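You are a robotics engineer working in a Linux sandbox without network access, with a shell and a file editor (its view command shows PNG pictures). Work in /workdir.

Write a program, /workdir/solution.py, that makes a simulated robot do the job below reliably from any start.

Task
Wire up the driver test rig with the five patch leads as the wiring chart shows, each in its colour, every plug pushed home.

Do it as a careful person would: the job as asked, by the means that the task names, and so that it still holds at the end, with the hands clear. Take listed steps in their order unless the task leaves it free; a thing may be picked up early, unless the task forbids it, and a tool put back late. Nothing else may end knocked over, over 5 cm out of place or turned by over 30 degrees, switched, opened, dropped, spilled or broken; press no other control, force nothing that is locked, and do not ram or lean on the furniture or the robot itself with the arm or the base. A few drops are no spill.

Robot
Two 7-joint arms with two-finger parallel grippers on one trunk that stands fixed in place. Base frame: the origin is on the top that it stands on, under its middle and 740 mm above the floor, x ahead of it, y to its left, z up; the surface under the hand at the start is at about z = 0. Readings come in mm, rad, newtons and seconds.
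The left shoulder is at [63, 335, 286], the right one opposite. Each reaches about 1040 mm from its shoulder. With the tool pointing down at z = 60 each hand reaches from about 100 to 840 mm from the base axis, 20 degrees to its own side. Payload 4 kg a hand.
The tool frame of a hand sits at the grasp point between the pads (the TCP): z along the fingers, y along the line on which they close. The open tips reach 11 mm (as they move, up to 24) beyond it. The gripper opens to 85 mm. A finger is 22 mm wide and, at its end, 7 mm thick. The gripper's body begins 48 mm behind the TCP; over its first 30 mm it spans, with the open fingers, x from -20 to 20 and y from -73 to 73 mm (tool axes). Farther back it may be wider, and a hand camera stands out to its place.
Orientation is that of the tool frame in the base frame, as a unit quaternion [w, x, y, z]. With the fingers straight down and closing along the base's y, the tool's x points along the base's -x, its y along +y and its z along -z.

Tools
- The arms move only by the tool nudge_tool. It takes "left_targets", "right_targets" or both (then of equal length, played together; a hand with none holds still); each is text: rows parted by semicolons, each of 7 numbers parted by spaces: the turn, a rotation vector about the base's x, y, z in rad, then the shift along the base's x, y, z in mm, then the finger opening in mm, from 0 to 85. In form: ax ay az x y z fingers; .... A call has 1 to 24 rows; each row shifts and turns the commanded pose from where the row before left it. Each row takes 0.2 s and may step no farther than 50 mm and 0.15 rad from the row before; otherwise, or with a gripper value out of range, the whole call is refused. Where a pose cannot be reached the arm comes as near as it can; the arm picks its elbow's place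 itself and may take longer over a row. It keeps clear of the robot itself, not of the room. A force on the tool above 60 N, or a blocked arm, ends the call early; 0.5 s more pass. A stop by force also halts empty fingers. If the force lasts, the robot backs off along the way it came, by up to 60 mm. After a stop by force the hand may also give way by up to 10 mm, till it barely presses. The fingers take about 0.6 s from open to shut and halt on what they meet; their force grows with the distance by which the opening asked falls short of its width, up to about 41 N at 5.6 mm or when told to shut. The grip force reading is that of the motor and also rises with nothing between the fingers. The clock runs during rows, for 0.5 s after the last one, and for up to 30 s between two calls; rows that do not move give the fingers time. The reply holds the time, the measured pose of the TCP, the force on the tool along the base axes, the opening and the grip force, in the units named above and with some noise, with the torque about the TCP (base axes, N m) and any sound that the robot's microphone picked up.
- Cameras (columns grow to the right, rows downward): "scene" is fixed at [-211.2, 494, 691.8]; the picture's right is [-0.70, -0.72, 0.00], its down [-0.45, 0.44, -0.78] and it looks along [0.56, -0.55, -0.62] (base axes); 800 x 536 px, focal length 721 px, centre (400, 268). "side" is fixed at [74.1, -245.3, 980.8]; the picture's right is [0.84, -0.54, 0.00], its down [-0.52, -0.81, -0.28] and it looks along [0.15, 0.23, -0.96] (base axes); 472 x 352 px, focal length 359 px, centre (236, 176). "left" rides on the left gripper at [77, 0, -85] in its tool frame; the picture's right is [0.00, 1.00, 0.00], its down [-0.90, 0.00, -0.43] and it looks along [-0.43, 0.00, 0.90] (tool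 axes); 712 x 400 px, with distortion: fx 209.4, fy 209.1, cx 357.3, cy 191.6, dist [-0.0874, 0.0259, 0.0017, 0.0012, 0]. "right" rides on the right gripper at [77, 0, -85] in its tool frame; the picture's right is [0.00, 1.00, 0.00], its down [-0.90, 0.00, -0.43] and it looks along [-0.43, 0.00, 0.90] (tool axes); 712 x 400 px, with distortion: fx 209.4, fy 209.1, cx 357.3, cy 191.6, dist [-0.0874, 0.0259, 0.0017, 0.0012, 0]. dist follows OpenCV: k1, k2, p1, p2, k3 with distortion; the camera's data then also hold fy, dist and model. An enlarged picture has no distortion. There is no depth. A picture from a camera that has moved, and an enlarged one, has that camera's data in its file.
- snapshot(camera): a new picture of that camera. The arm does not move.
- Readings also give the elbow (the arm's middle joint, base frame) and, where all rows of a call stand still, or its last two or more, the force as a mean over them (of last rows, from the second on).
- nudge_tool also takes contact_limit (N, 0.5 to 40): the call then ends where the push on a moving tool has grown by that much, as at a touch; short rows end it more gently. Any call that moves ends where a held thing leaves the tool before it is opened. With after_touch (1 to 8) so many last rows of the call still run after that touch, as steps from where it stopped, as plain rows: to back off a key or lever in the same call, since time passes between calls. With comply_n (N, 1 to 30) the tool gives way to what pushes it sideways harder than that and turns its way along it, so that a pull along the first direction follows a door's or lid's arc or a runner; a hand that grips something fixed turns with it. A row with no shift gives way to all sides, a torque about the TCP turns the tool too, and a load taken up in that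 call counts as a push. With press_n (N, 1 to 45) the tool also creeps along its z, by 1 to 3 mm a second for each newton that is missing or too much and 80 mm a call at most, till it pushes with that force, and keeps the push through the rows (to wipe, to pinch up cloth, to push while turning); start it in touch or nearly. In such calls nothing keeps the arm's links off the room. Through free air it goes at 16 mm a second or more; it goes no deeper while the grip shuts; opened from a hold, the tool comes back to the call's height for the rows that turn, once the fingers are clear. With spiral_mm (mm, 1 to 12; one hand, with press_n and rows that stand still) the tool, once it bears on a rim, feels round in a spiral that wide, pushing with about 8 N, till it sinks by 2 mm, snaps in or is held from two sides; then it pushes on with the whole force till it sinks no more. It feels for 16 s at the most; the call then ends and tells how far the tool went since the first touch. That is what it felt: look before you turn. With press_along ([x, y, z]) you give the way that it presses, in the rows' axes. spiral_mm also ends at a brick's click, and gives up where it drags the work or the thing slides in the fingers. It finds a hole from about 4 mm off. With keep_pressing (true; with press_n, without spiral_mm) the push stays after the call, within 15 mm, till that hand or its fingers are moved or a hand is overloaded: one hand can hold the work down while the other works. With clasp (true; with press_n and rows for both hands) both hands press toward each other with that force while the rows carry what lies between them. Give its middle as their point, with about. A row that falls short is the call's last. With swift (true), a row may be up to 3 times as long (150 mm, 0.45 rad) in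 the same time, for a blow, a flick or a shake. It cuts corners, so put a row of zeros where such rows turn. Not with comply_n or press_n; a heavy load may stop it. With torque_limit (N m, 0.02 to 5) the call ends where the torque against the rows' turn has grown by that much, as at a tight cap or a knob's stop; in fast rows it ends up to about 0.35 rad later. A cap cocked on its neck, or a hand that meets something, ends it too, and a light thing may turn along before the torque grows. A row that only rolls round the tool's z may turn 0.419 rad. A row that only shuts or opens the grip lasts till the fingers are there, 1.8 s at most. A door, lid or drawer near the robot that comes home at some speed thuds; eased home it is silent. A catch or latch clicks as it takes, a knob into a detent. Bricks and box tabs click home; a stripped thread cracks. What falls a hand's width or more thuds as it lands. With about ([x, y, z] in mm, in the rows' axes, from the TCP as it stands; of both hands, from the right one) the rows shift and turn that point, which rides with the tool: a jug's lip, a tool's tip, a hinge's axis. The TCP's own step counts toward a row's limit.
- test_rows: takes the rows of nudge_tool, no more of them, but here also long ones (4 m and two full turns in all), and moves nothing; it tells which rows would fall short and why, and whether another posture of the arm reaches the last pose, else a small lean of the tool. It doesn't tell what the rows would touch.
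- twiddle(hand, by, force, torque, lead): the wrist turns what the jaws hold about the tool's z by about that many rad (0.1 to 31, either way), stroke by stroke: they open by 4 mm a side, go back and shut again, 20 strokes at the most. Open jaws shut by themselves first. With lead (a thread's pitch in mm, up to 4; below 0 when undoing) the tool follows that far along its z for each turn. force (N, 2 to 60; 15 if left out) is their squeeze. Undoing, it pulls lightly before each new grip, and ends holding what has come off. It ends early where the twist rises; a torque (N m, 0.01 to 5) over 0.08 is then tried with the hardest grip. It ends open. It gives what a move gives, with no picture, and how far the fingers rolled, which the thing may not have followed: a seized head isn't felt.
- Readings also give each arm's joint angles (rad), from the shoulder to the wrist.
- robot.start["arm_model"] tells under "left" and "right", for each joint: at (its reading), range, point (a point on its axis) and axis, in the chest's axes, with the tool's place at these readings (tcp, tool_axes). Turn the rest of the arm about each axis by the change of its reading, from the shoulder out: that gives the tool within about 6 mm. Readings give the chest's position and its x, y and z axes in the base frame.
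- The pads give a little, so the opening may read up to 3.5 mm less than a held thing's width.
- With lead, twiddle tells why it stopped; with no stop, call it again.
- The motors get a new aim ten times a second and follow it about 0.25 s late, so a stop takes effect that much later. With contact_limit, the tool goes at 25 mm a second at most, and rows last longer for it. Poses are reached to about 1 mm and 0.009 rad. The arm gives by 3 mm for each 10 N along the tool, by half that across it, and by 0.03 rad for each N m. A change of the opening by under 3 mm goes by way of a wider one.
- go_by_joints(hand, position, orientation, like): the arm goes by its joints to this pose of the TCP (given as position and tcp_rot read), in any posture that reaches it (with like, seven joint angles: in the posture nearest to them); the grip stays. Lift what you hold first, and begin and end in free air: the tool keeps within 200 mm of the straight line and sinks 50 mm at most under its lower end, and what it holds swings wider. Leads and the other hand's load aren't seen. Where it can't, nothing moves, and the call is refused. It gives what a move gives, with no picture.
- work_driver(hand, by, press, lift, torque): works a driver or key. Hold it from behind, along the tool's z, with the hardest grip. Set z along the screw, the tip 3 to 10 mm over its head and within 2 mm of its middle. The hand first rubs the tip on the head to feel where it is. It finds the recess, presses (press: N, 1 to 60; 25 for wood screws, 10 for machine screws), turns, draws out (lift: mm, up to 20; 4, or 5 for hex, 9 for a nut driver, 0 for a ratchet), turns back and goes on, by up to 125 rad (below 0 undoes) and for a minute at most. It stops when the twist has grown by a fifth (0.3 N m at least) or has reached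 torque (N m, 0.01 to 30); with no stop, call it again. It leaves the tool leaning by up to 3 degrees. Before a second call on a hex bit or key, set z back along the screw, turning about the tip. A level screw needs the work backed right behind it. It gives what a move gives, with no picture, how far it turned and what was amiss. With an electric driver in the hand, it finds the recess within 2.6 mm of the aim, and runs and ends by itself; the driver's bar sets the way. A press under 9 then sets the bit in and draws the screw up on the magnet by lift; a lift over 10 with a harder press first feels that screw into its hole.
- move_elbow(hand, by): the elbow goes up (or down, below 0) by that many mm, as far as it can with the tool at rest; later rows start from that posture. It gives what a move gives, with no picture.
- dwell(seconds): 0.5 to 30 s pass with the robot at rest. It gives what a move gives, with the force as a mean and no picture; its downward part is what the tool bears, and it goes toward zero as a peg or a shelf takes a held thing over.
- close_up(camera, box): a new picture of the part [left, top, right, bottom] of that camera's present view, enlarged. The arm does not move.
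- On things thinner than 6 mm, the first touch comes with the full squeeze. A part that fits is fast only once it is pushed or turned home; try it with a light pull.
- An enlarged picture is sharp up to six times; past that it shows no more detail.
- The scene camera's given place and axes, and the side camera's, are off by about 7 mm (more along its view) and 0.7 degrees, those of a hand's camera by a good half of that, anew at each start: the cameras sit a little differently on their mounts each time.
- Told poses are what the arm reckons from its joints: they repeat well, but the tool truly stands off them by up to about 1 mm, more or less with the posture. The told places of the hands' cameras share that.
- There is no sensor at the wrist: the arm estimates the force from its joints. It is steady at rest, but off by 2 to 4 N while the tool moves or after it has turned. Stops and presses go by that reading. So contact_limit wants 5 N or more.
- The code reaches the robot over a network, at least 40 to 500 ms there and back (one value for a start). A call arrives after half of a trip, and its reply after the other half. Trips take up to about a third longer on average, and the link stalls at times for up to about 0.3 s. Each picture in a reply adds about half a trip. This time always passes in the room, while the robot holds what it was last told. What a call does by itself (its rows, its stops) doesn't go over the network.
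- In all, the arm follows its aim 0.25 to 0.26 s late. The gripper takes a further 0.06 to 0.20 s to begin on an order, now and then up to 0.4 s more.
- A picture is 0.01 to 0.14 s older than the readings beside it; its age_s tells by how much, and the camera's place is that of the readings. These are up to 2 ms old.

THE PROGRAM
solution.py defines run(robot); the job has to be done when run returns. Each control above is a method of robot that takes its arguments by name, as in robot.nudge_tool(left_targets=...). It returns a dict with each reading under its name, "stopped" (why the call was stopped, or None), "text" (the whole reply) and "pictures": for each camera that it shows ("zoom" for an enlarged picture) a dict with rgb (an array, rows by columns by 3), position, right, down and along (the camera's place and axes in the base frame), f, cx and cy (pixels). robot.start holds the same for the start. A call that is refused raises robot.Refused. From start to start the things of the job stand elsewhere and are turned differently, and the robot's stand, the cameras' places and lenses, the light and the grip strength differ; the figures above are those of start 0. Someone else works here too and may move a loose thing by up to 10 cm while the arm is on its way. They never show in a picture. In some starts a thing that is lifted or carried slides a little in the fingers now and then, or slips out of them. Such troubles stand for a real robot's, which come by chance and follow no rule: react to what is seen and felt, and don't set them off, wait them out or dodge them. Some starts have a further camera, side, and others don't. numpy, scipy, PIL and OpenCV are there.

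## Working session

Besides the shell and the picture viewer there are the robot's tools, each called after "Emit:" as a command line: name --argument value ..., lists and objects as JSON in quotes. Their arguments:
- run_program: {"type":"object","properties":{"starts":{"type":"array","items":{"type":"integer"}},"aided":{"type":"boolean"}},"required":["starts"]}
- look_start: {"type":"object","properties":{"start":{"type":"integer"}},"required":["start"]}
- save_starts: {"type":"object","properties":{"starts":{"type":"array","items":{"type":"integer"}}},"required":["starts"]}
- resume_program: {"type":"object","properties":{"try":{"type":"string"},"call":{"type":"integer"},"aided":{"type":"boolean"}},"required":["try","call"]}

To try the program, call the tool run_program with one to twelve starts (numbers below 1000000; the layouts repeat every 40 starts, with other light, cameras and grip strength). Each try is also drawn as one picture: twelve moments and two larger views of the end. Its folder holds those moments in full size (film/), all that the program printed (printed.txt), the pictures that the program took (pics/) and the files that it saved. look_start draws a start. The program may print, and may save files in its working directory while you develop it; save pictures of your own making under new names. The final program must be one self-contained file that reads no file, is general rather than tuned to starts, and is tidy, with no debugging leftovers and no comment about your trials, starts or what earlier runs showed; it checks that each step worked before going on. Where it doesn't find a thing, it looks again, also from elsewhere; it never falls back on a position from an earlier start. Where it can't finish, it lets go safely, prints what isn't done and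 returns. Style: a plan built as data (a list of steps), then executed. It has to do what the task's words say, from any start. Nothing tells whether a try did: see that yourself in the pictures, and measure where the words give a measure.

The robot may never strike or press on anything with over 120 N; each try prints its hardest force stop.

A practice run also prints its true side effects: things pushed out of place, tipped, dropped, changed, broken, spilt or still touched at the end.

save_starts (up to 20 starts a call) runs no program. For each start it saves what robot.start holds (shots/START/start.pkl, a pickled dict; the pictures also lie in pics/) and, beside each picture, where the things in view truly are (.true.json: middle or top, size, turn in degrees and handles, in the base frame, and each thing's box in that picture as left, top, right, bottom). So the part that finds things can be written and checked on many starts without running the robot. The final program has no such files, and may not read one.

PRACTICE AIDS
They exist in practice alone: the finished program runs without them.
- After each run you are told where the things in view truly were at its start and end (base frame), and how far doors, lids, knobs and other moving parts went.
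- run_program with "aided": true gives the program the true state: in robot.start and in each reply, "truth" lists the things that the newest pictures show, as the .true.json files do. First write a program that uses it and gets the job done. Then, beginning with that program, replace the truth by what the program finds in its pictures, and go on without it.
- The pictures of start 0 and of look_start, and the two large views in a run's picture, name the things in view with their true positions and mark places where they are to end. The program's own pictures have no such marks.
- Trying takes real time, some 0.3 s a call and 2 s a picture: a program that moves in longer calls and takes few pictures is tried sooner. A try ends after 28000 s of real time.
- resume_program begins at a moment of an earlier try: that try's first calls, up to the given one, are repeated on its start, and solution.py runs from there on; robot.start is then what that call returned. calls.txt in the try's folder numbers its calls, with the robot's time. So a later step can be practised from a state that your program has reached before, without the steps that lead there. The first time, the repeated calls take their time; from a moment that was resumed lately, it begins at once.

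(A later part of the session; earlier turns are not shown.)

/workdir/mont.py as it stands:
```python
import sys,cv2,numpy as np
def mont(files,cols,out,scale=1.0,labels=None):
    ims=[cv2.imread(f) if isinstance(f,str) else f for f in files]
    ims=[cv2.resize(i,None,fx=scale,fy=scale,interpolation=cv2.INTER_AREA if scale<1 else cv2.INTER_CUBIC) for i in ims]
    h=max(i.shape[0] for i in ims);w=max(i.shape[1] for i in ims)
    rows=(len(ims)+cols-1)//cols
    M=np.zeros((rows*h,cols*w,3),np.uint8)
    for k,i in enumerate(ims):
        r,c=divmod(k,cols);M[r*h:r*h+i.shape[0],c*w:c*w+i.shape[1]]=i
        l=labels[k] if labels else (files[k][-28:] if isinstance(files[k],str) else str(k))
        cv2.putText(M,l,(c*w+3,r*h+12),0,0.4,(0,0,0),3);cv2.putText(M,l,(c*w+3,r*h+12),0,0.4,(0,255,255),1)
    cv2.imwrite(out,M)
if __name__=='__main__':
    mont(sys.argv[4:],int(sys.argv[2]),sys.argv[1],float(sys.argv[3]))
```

View /workdir/tmp/a.png

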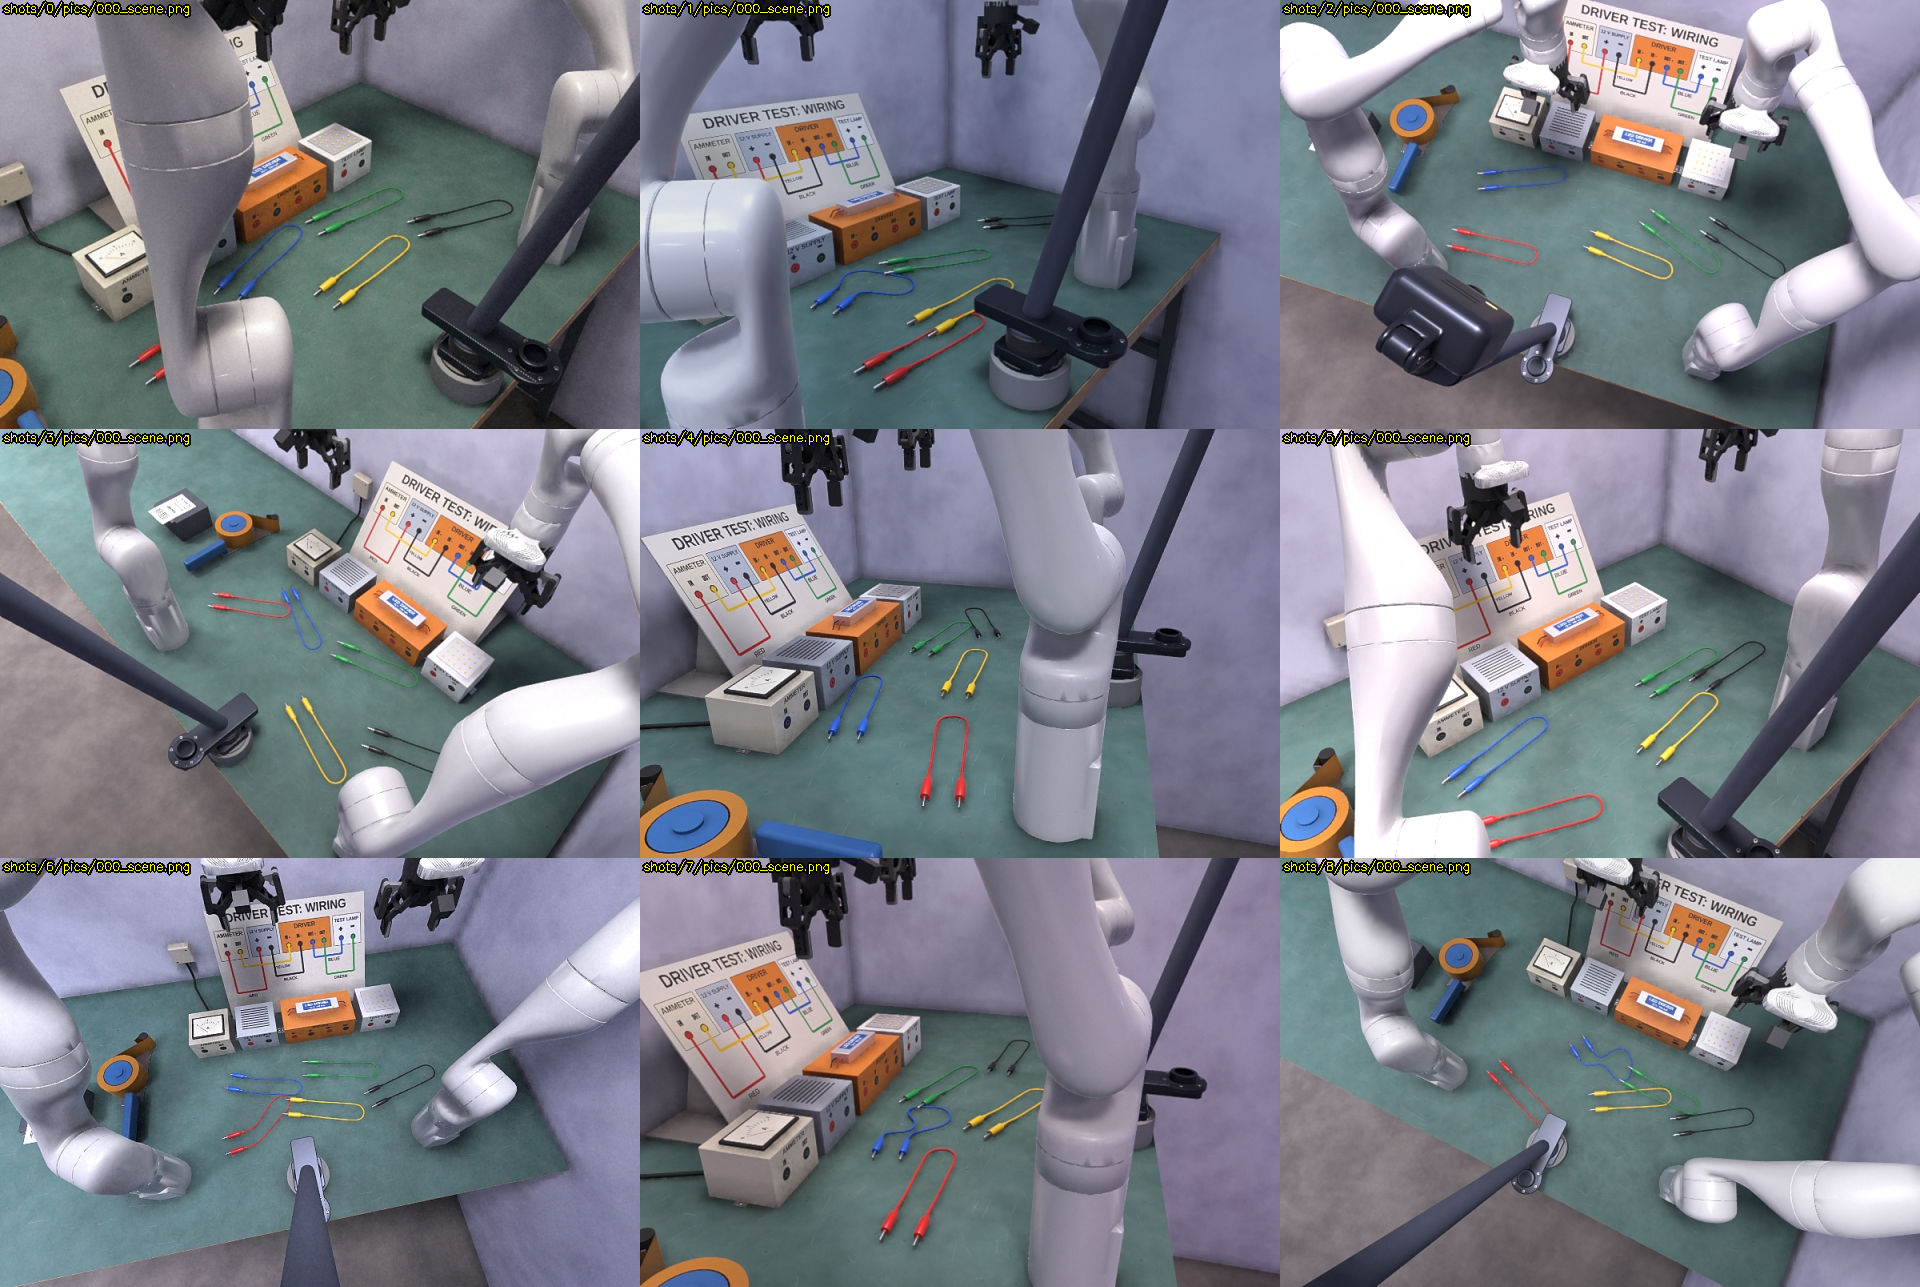

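View /workdir/tmp/b.png

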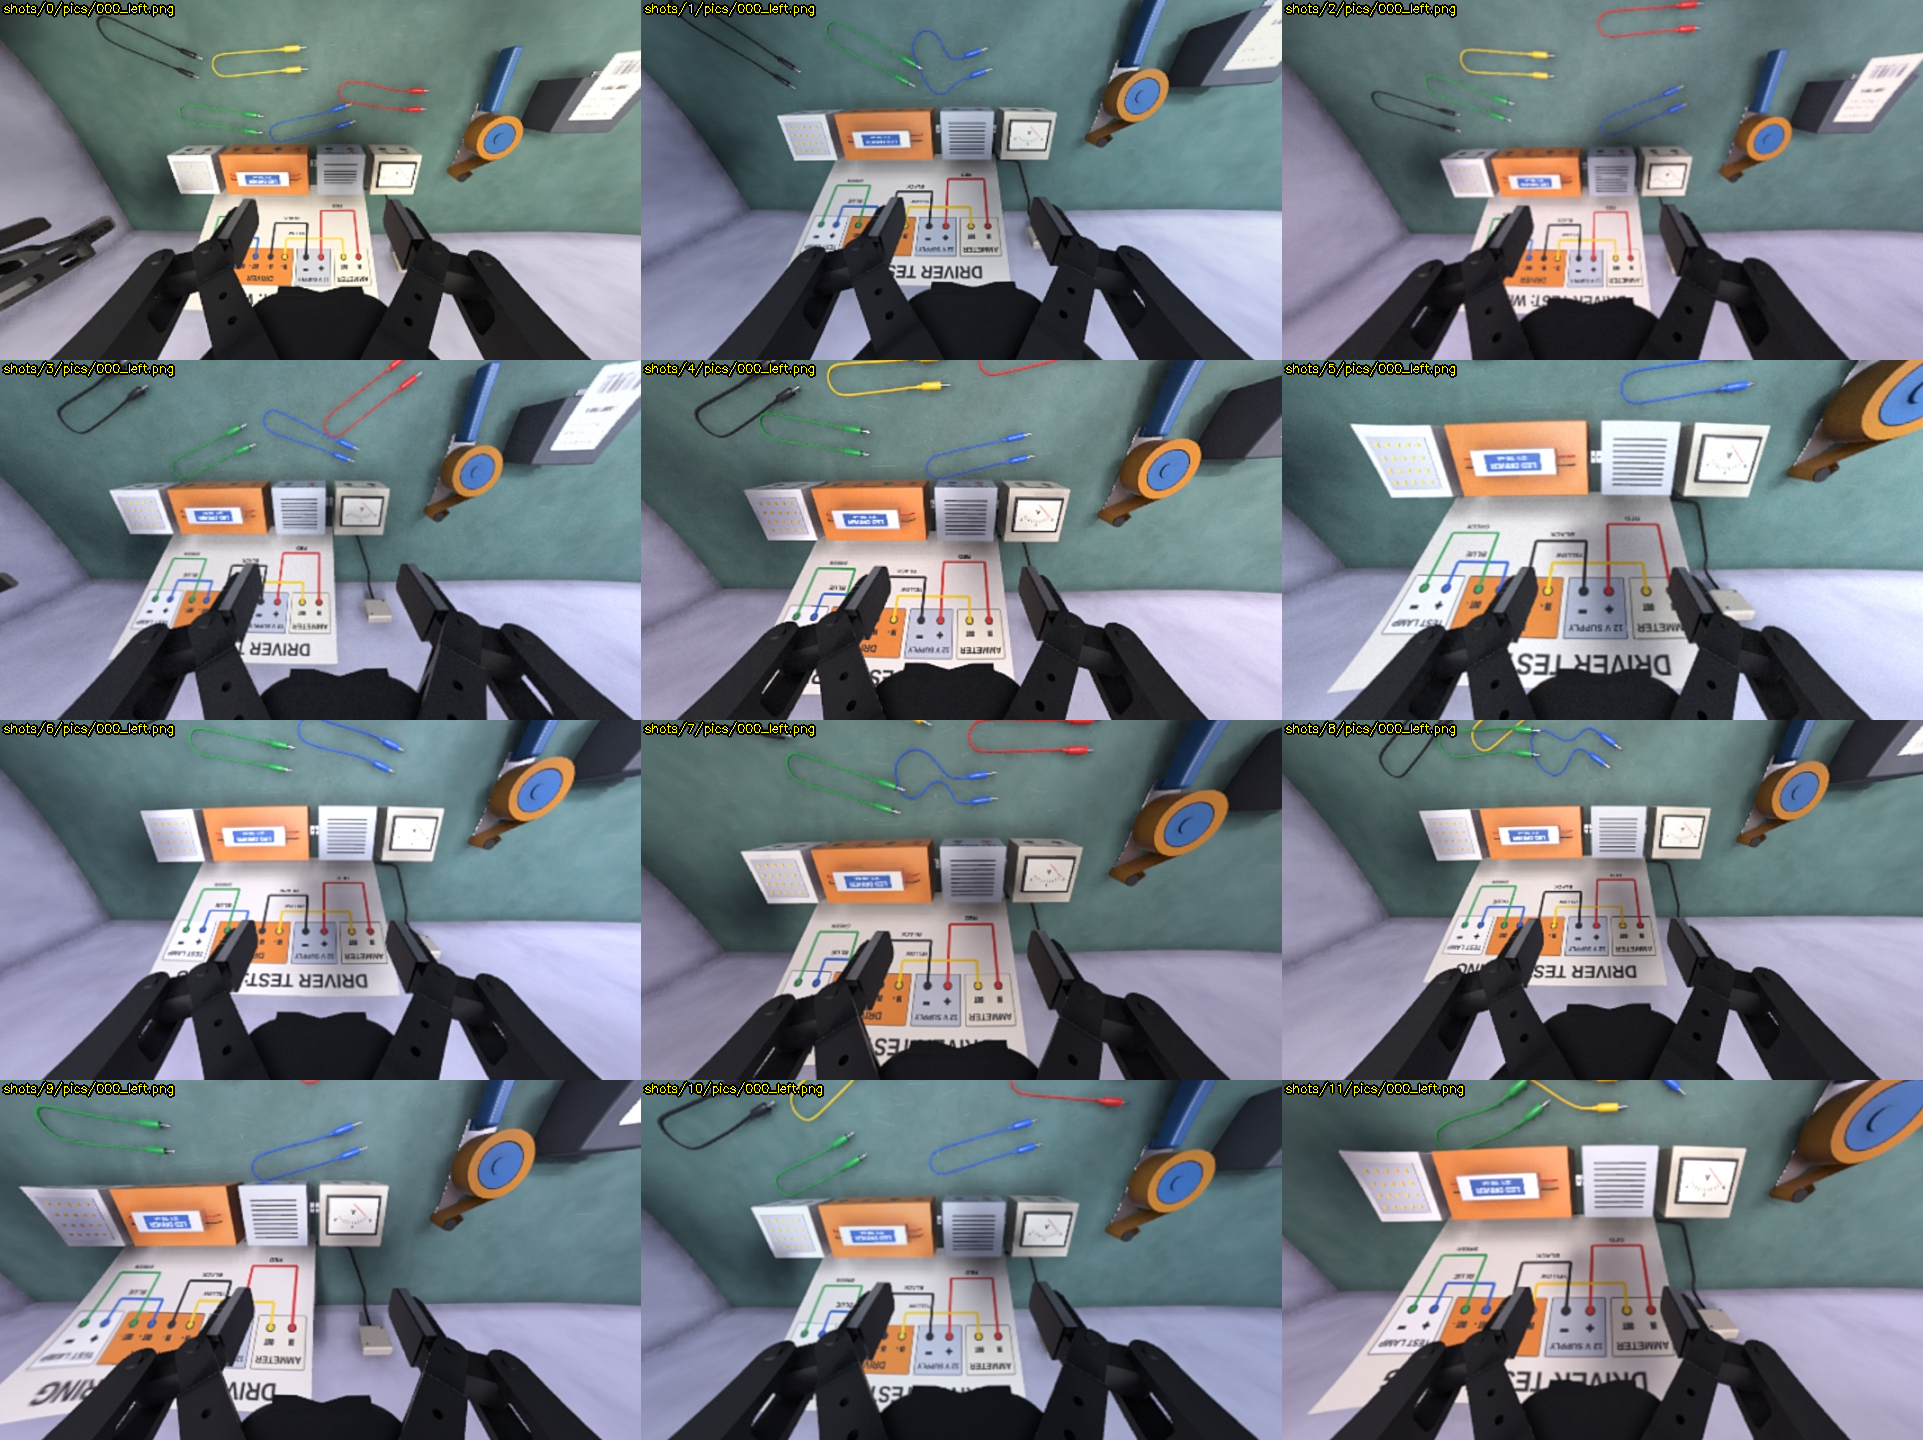

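```bash
cd /workdir; python3 mont.py tmp/a.png 4 1.0 $(for i in $(seq 0 19); do echo shots/$i/pics/000_side.png; done);  python3 mont.py tmp/b.png 4 1.0 $(for i in $(seq 20 39); do echo shots/$i/pics/000_side.png; done)
```

```text
(no output)
```

View /workdir/tmp/a.png

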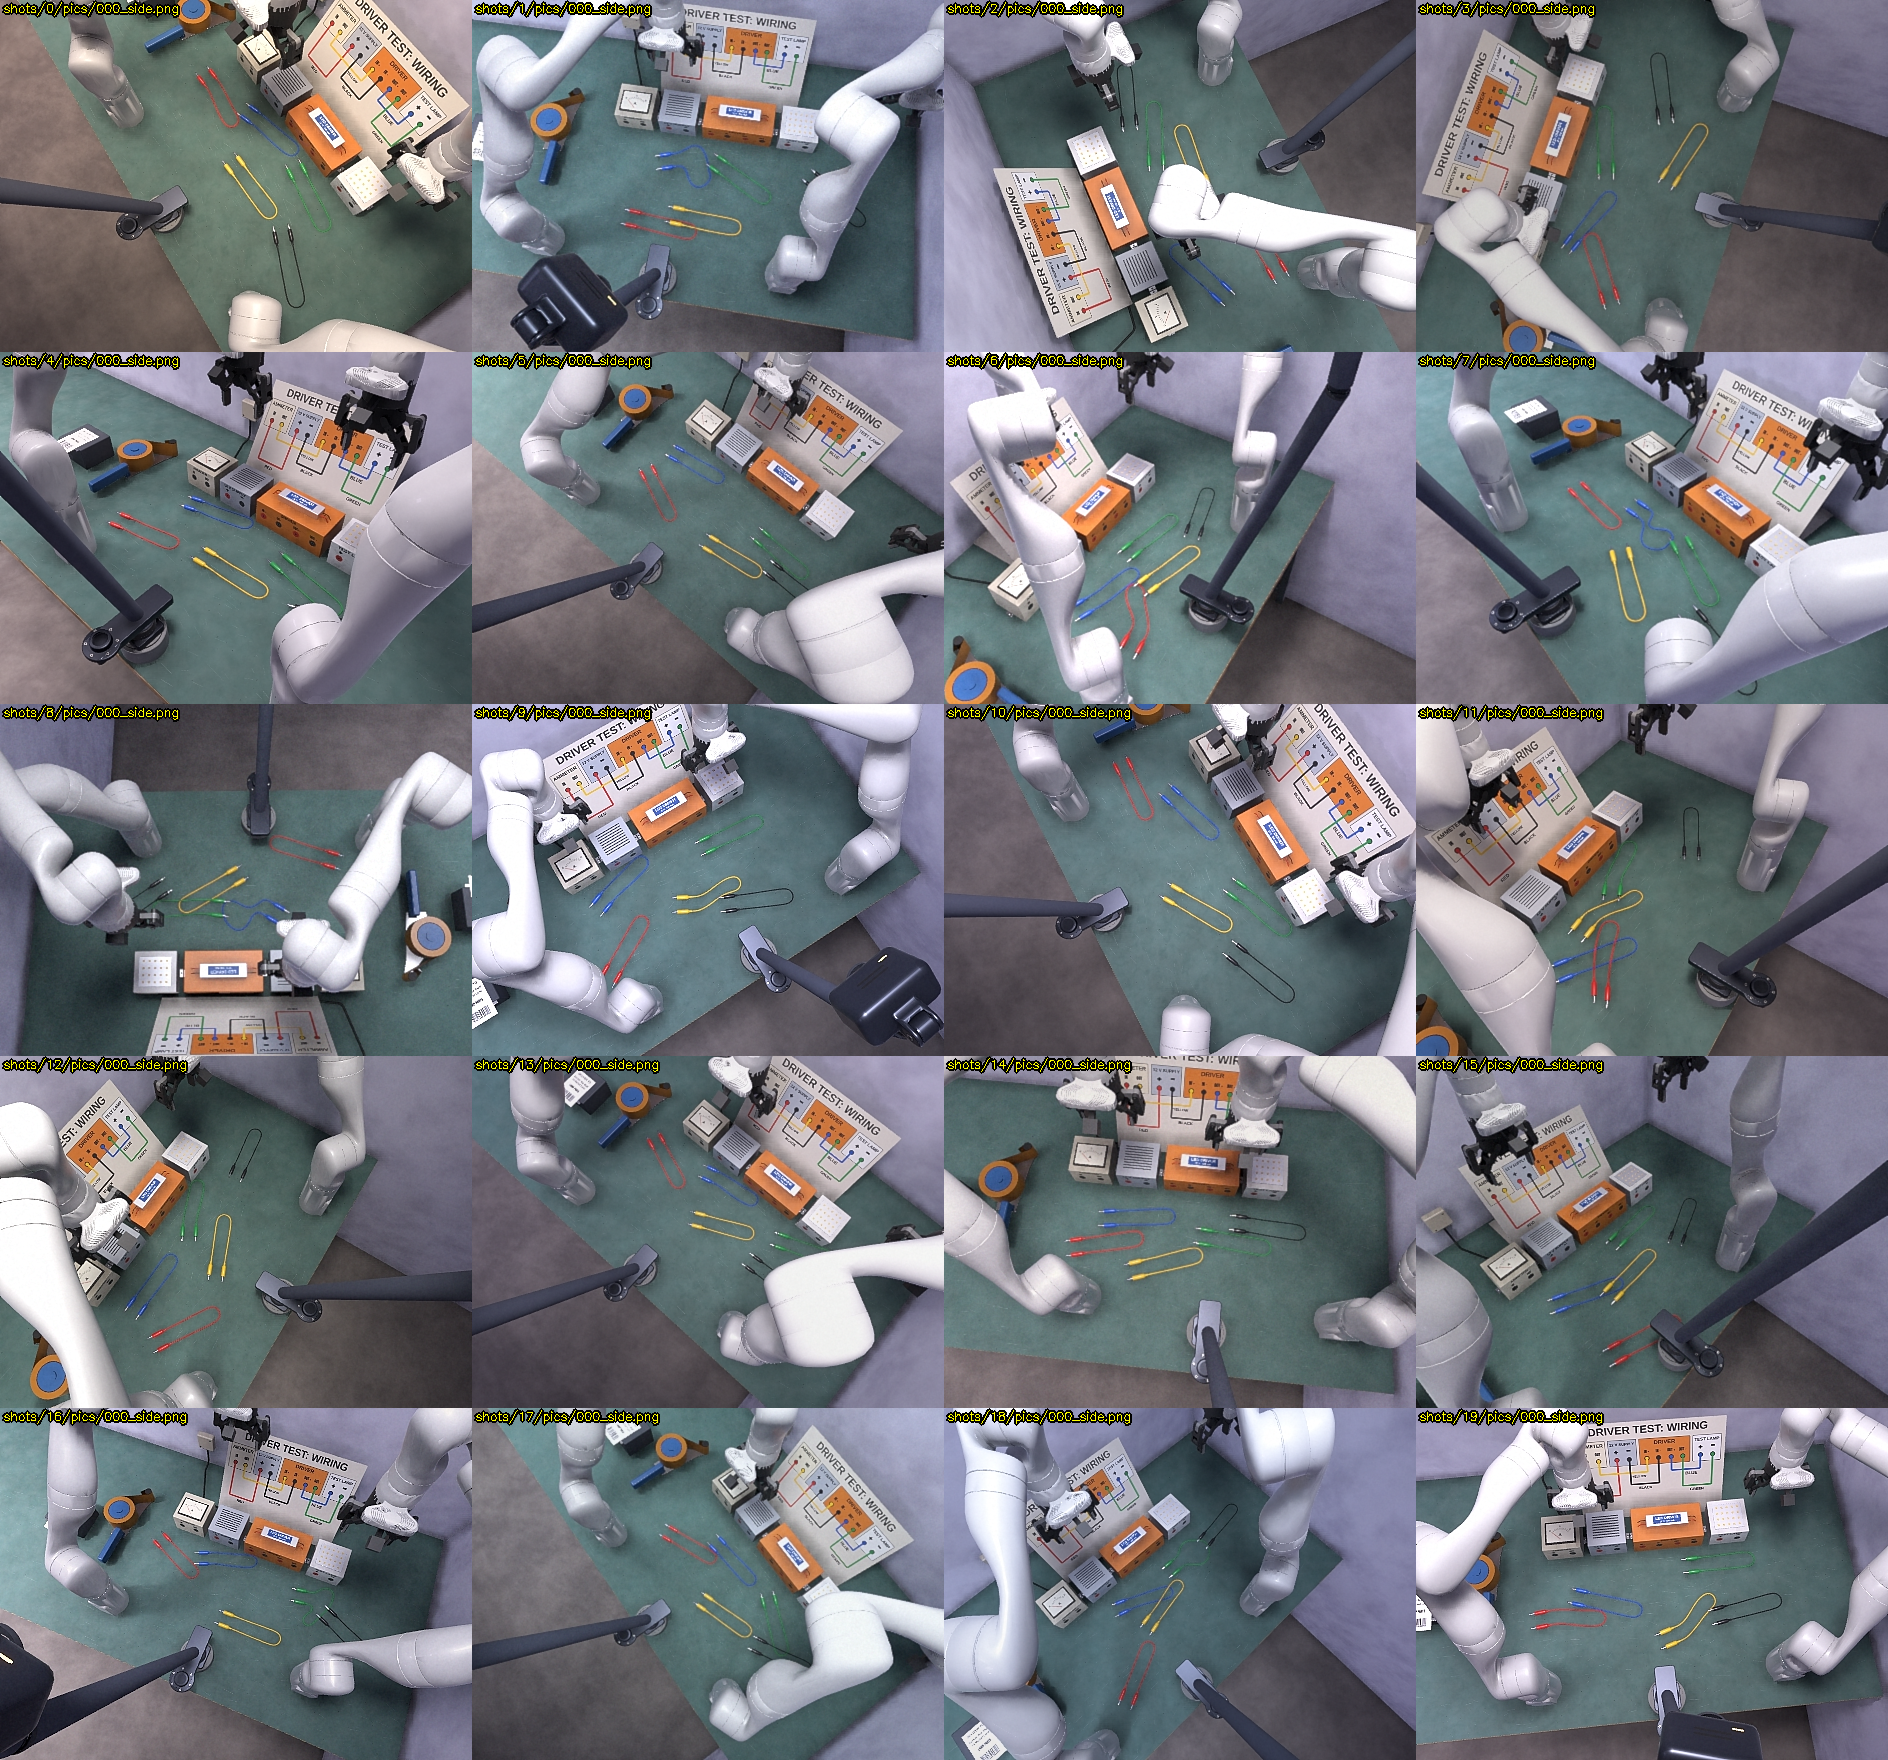

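View /workdir/tmp/b.png

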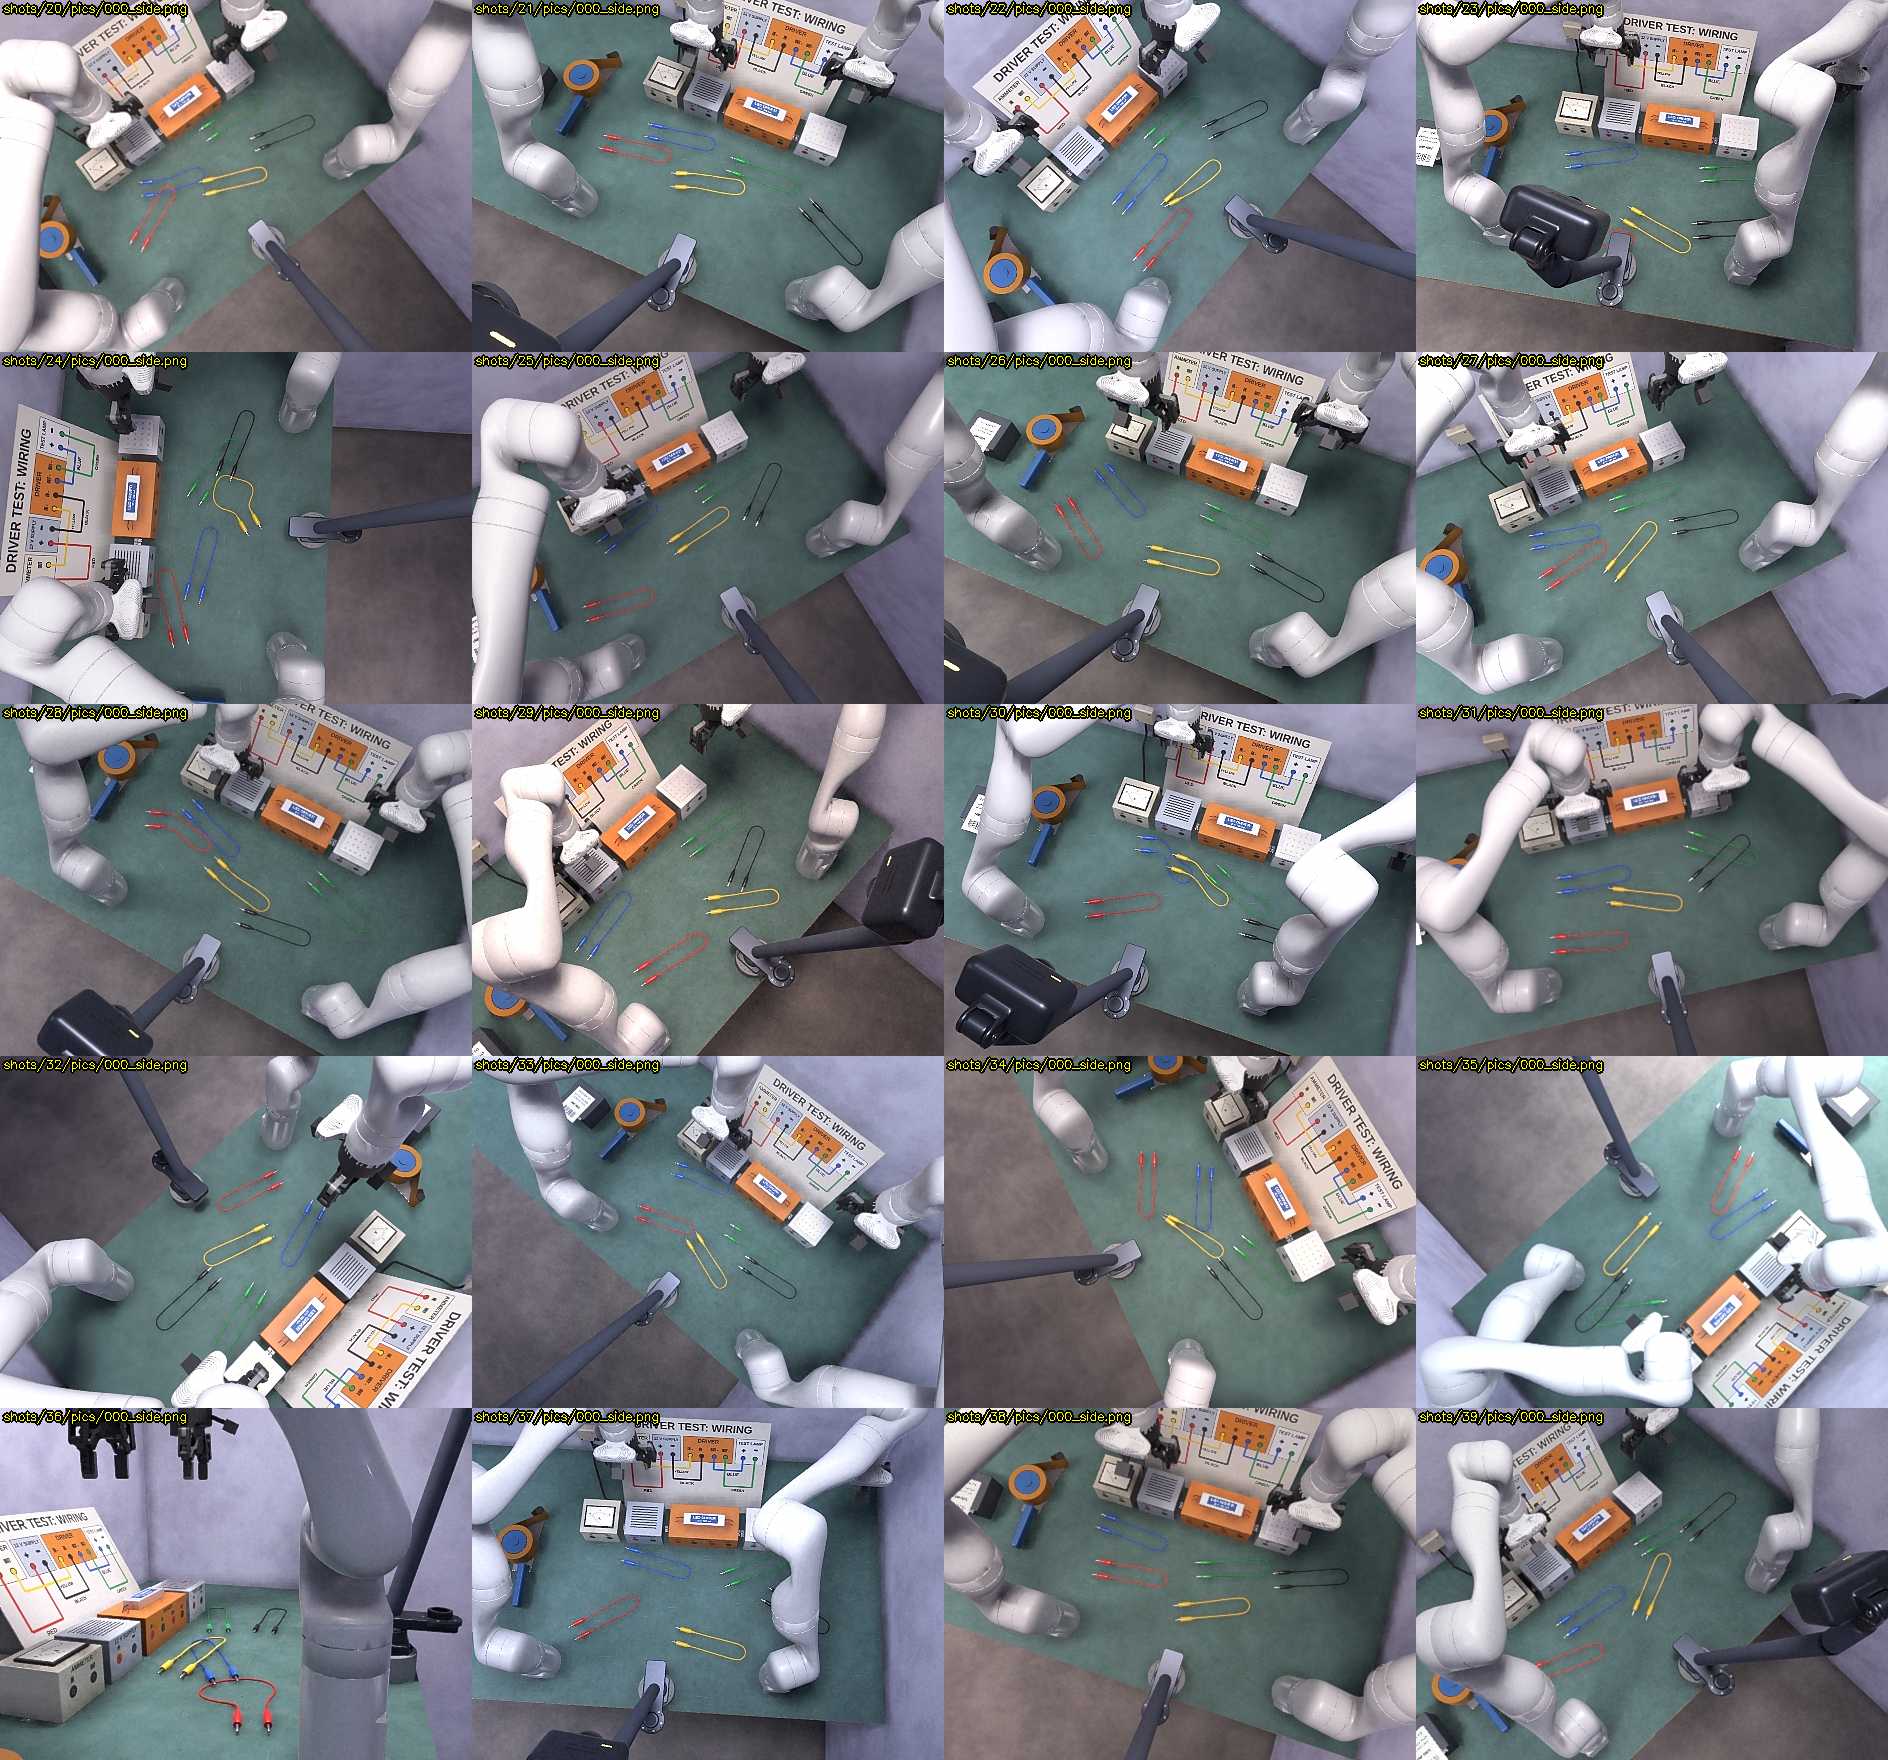

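```bash
cd /workdir; cat > lib0.py <<'E'
import time, math, pickle, os
import numpy as np, cv2
from scipy.spatial.transform import Rotation as Rot

DOWN = np.diag([-1.0, 1.0, -1.0])
def rz(a): return Rot.from_rotvec([0,0,math.radians(a)]).as_matrix()
def ry(a): return Rot.from_rotvec([0,math.radians(a),0]).as_matrix()
def rx(a): return Rot.from_rotvec([math.radians(a),0,0]).as_matrix()
def qmat(q): return Rot.from_quat([q[1],q[2],q[3],q[0]]).as_matrix()

class B:
    def __init__(s, robot):
        s.r = robot; s.last = robot.start
        s.p = {h: np.array(robot.start[h+'_position'],float) for h in ('left','right')}
        s.R = {h: qmat(robot.start[h+'_tcp_rot']) for h in ('left','right')}
        s.g = {h: min(85.0,robot.start[h+'_finger_gap']) for h in ('left','right')}
        s.log=[]
    def call(s, name, **k):
        t=time.time()
        r = getattr(s.r,name)(**k)
        if 'left_position' in r: s.last = r
        print('CALL',name,{a:(b if len(str(b))<80 else str(b)[:80]) for a,b in k.items()},'real %.1f'%(time.time()-t),'pics',{c:p['rgb'].shape for c,p in r.get('pictures',{}).items()})
        s.log.append((name,k,r))
        return r
    def rows(s,h,p,R=None,g=None,step=45,turn=0.14,n=None):
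        R = s.R[h] if R is None else R
        g = s.g[h] if g is None else g
        d = np.array(p,float)-s.p[h]; w = Rot.from_matrix(R@s.R[h].T).as_rotvec()
        n = n or max(1,math.ceil(np.linalg.norm(d)/step),math.ceil(np.linalg.norm(w)/turn))
        s.p[h]=np.array(p,float); s.R[h]=R; s.g[h]=g
        return ['%.5f %.5f %.5f %.3f %.3f %.3f %.1f'%(*(w/n),*(d/n),g)]*n
    def go(s,h,p,R=None,g=None,step=45,turn=0.14,n=None,**k):
        rows=s.rows(h,p,R,g,step,turn,n)
        for i in range(0,len(rows),24):
            r=s.call('nudge_tool',**{h+'_targets':'; '.join(rows[i:i+24])},**k)
        e=Rot.from_matrix(qmat(r[h+'_tcp_rot'])@s.R[h].T).as_rotvec()
        print('  ',h,'t',r['time'],'want',np.round(s.p[h],1),'at',r[h+'_position'],'roterr',np.round(e,3),'F',r[h+'_force'],'gap',r[h+'_finger_gap'],r[h+'_gripper_force'],'q',r[h+'_joint angles'],'el',r[h+'_elbow'],'stopped',r['stopped'])
        return r
    def save(s,name='log.pkl'):
        pickle.dump(s.log,open(name,'wb'))
E
cat > e1.py <<'E'
def run(robot):
    b=B(robot)
    print(os.getcwd())
    r=b.go('left',[330,100,250]); print(r['text']); print(r.keys())
    r=b.go('left',[340,100,130],ry(-35)@DOWN)
    r=b.call('snapshot',camera='left'); print(r['text'], r.keys())
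    r=b.call('close_up',camera='left',box=[0,0,712,400]); print(r['text'], {k:v for k,v in r['pictures']['zoom'].items() if k!='rgb'})
    for box in ([100,60,340,240],[300,60,540,240],[300,120,420,200]):
        r=b.call('close_up',camera='left',box=box); print(r['text'], {k:v for k,v in r['pictures']['zoom'].items() if k!='rgb'})
    r=b.go('left',[340,-80,130],ry(-35)@DOWN)
    for box in ([100,60,340,240],[300,60,540,240],[200,200,500,400]):
        r=b.call('close_up',camera='left',box=box)
    r=b.go('left',[300,0,200],ry(-60)@DOWN)
    r=b.call('close_up',camera='left',box=[180,80,540,300])
    r=b.go('left',[217,21,100],rz(93)@DOWN)
    r=b.call('close_up',camera='left',box=[256,100,456,250])
    r=b.go('left',[217,16,40],rz(93)@DOWN,30)
    r=b.call('close_up',camera='left',box=[256,150,456,300])
    r=b.call('close_up',camera='scene',box=[330,230,530,400])
    r=b.call('test_rows',right_targets='0 0 1.57 -100 50 -200 85'); print(r['text'])
    r=b.call('test_rows',right_targets='0 0 -4.7 -100 50 -200 85'); print(r['text'])
    r=b.go('left',[217,16,7],rz(93)@DOWN,30,contact_limit=6)
    print(r['text'])
    b.save()
E
cat lib0.py e1.py > solution.py
```

```text
(no output)
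```

Emit:
run_program --starts '[0]' --aided true

```text
start 0: the program ran to its end; ended at 25 s after 21 calls; force stops 0; side effects: none; picture: runs/003_start0/film.png
truly, at the start (base frame, mm): red patch lead middle [314.0, 196.0, 2.0]; red banana plug middle [301.0, 308.0, 6.0], turned 2.0 degrees; red banana plug middle [343.0, 309.0, 6.0], turned 2.0 degrees; yellow patch lead middle [244.0, -91.0, 2.0]; yellow banana plug middle [217.0, 21.0, 6.0], turned 3.0 degrees; yellow banana plug middle [259.0, 23.0, 6.0], turned 3.0 degrees; black patch lead middle [195.0, -325.0, 2.0]; black banana plug middle [220.0, -213.0, 6.0], turned -23.0 degrees; black banana plug middle [259.0, -229.0, 6.0], turned -23.0 degrees; blue patch lead middle [392.0, 24.0, 2.0]; blue banana plug middle [342.0, 126.0, 6.0], turned 18.0 degrees; blue banana plug middle [382.0, 139.0, 6.0], turned 18.0 degrees; green patch lead middle [359.0, -202.0, 2.0]; green banana plug middle [357.0, -87.0, 6.0], turned -9.0 degrees; green banana plug middle [399.0, -94.0, 6.0], turned -9.0 degrees; wiring chart middle [649.0, -11.0, 133.0], turned -90.0 degrees
truly, at the end (base frame, mm): red patch lead middle [314.0, 196.0, 2.0]; red banana plug middle [301.0, 308.0, 6.0], turned 2.0 degrees; red banana plug middle [343.0, 309.0, 6.0], turned 2.0 degrees; yellow patch lead middle [244.0, -91.0, 2.0]; yellow banana plug middle [217.0, 21.0, 6.0], turned 3.0 degrees; yellow banana plug middle [259.0, 23.0, 6.0], turned 3.0 degrees; black patch lead middle [195.0, -325.0, 2.0]; black banana plug middle [220.0, -213.0, 6.0], turned -23.0 degrees; black banana plug middle [259.0, -229.0, 6.0], turned -23.0 degrees; blue patch lead middle [392.0, 24.0, 2.0]; blue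 banana plug middle [342.0, 126.0, 6.0], turned 18.0 degrees; blue banana plug middle [382.0, 139.0, 6.0], turned 18.0 degrees; green patch lead middle [359.0, -202.0, 2.0]; green banana plug middle [357.0, -87.0, 6.0], turned -9.0 degrees; green banana plug middle [399.0, -94.0, 6.0], turned -9.0 degrees; wiring chart middle [649.0, -11.0, 133.0], turned -90.0 degrees
.9'} real 3.8 pics {}
   left t 18.0 want [217.  21. 100.] at [217.8, 21.3, 101.0] roterr [-0.001 -0.004  0.004] F [1.4, -0.6, -2.1] gap 85.1 0.1 q [1.054, 0.417, -0.054, 2.131, 0.042, 0.592, 0.377] el [149.0, 185.1, 671.0] stopped None
CALL close_up {'camera': 'left', 'box': [256, 100, 456, 250]} real 1.3 pics {'zoom': (398, 712, 3)}
CALL nudge_tool {'left_targets': '0.00000 0.00000 0.00000 0.000 -2.500 -30.000 30.0; 0.00000 0.00000 0.00000 0.000'} real 2.0 pics {}
   left t 20.7 want [217.  16.  40.] at [217.4, 15.9, 41.0] roterr [0.003 0.    0.001] F [0.4, 0.0, -2.7] gap 29.7 0.1 q [1.072, 0.574, -0.044, 2.162, 0.061, 0.407, 0.354] el [173.9, 132.0, 639.0] stopped None
CALL close_up {'camera': 'left', 'box': [256, 150, 456, 300]} real 0.9 pics {'zoom': (398, 712, 3)}
CALL close_up {'camera': 'scene', 'box': [330, 230, 530, 400]} real 1.1 pics {'zoom': (536, 800, 3)}
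CALL test_rows {'right_targets': '0 0 1.57 -100 50 -200 85'} real 0.5 pics {}
every row is in reach
CALL test_rows {'right_targets': '0 0 -4.7 -100 50 -200 85'} real 0.4 pics {}
every row is in reach
CALL nudge_tool {'left_targets': '0.00000 0.00000 0.00000 0.000 0.000 -33.000 30.0', 'contact_limit': 6} real 1.3 pics {}
   left t 25.0 want [217.  16.   7.] at [217.7, 15.7, 23.8] roterr [0.003 0.    0.001] F [-0.8, -0.4, 1.0] gap 29.7 0.0 q [1.075, 0.621, -0.038, 2.169, 0.066, 0.354, 0.347] el [181.1, 116.9, 628.1] stopped stopped in row 1 (left hand): the force on the tool changed by as much as was asked; the commanded pose now lies on the row's line, as far along as the tool got
time: 25.0
left_position: [217.7, 15.7, 23.8]
left_tcp_rot: [-0.001, 0.726, -0.688, -0.001]
left_force: [-0.8, -0.4, 1.0]
left_torque: [0.05, -0.23, 0.0]
left_finger_gap: 29.7
left_gripper_force: 0.0
left_joint angles: [1.075, 0.621, -0.038, 2.169, 0.066, 0.354, 0.347]
left_elbow: [181.1, 116.9, 628.1]
right_position: [466.9, -277.9, 279.6]
right_tcp_rot: [0.001, -0.001, 1.0, 0.0]
right_force: [-0.5, 0.9, 0.3]
right_torque: [-0.13, 0.02, -0.01]
right_finger_gap: 85.1
right_gripper_force: 0.1
right_joint angles: [-0.698, 0.665, -1.429, 1.604, 0.665, 1.457, 2.361]
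right_elbow: [248.1, -502.0, 621.0]
left joints allow a turn about the tool's z of: [3.84, -4.538]
chest position: [-0.0, -0.2, 285.9]
chest axes: [[1.0, 0.0, 0.0], [0.0, 1.0, 0.0], [0.0, 0.0, 1.0]]
stopped in row 1 (left hand): the force on the tool changed by as much as was asked; the commanded pose now lies on the row's line, as far along as the tool got
```

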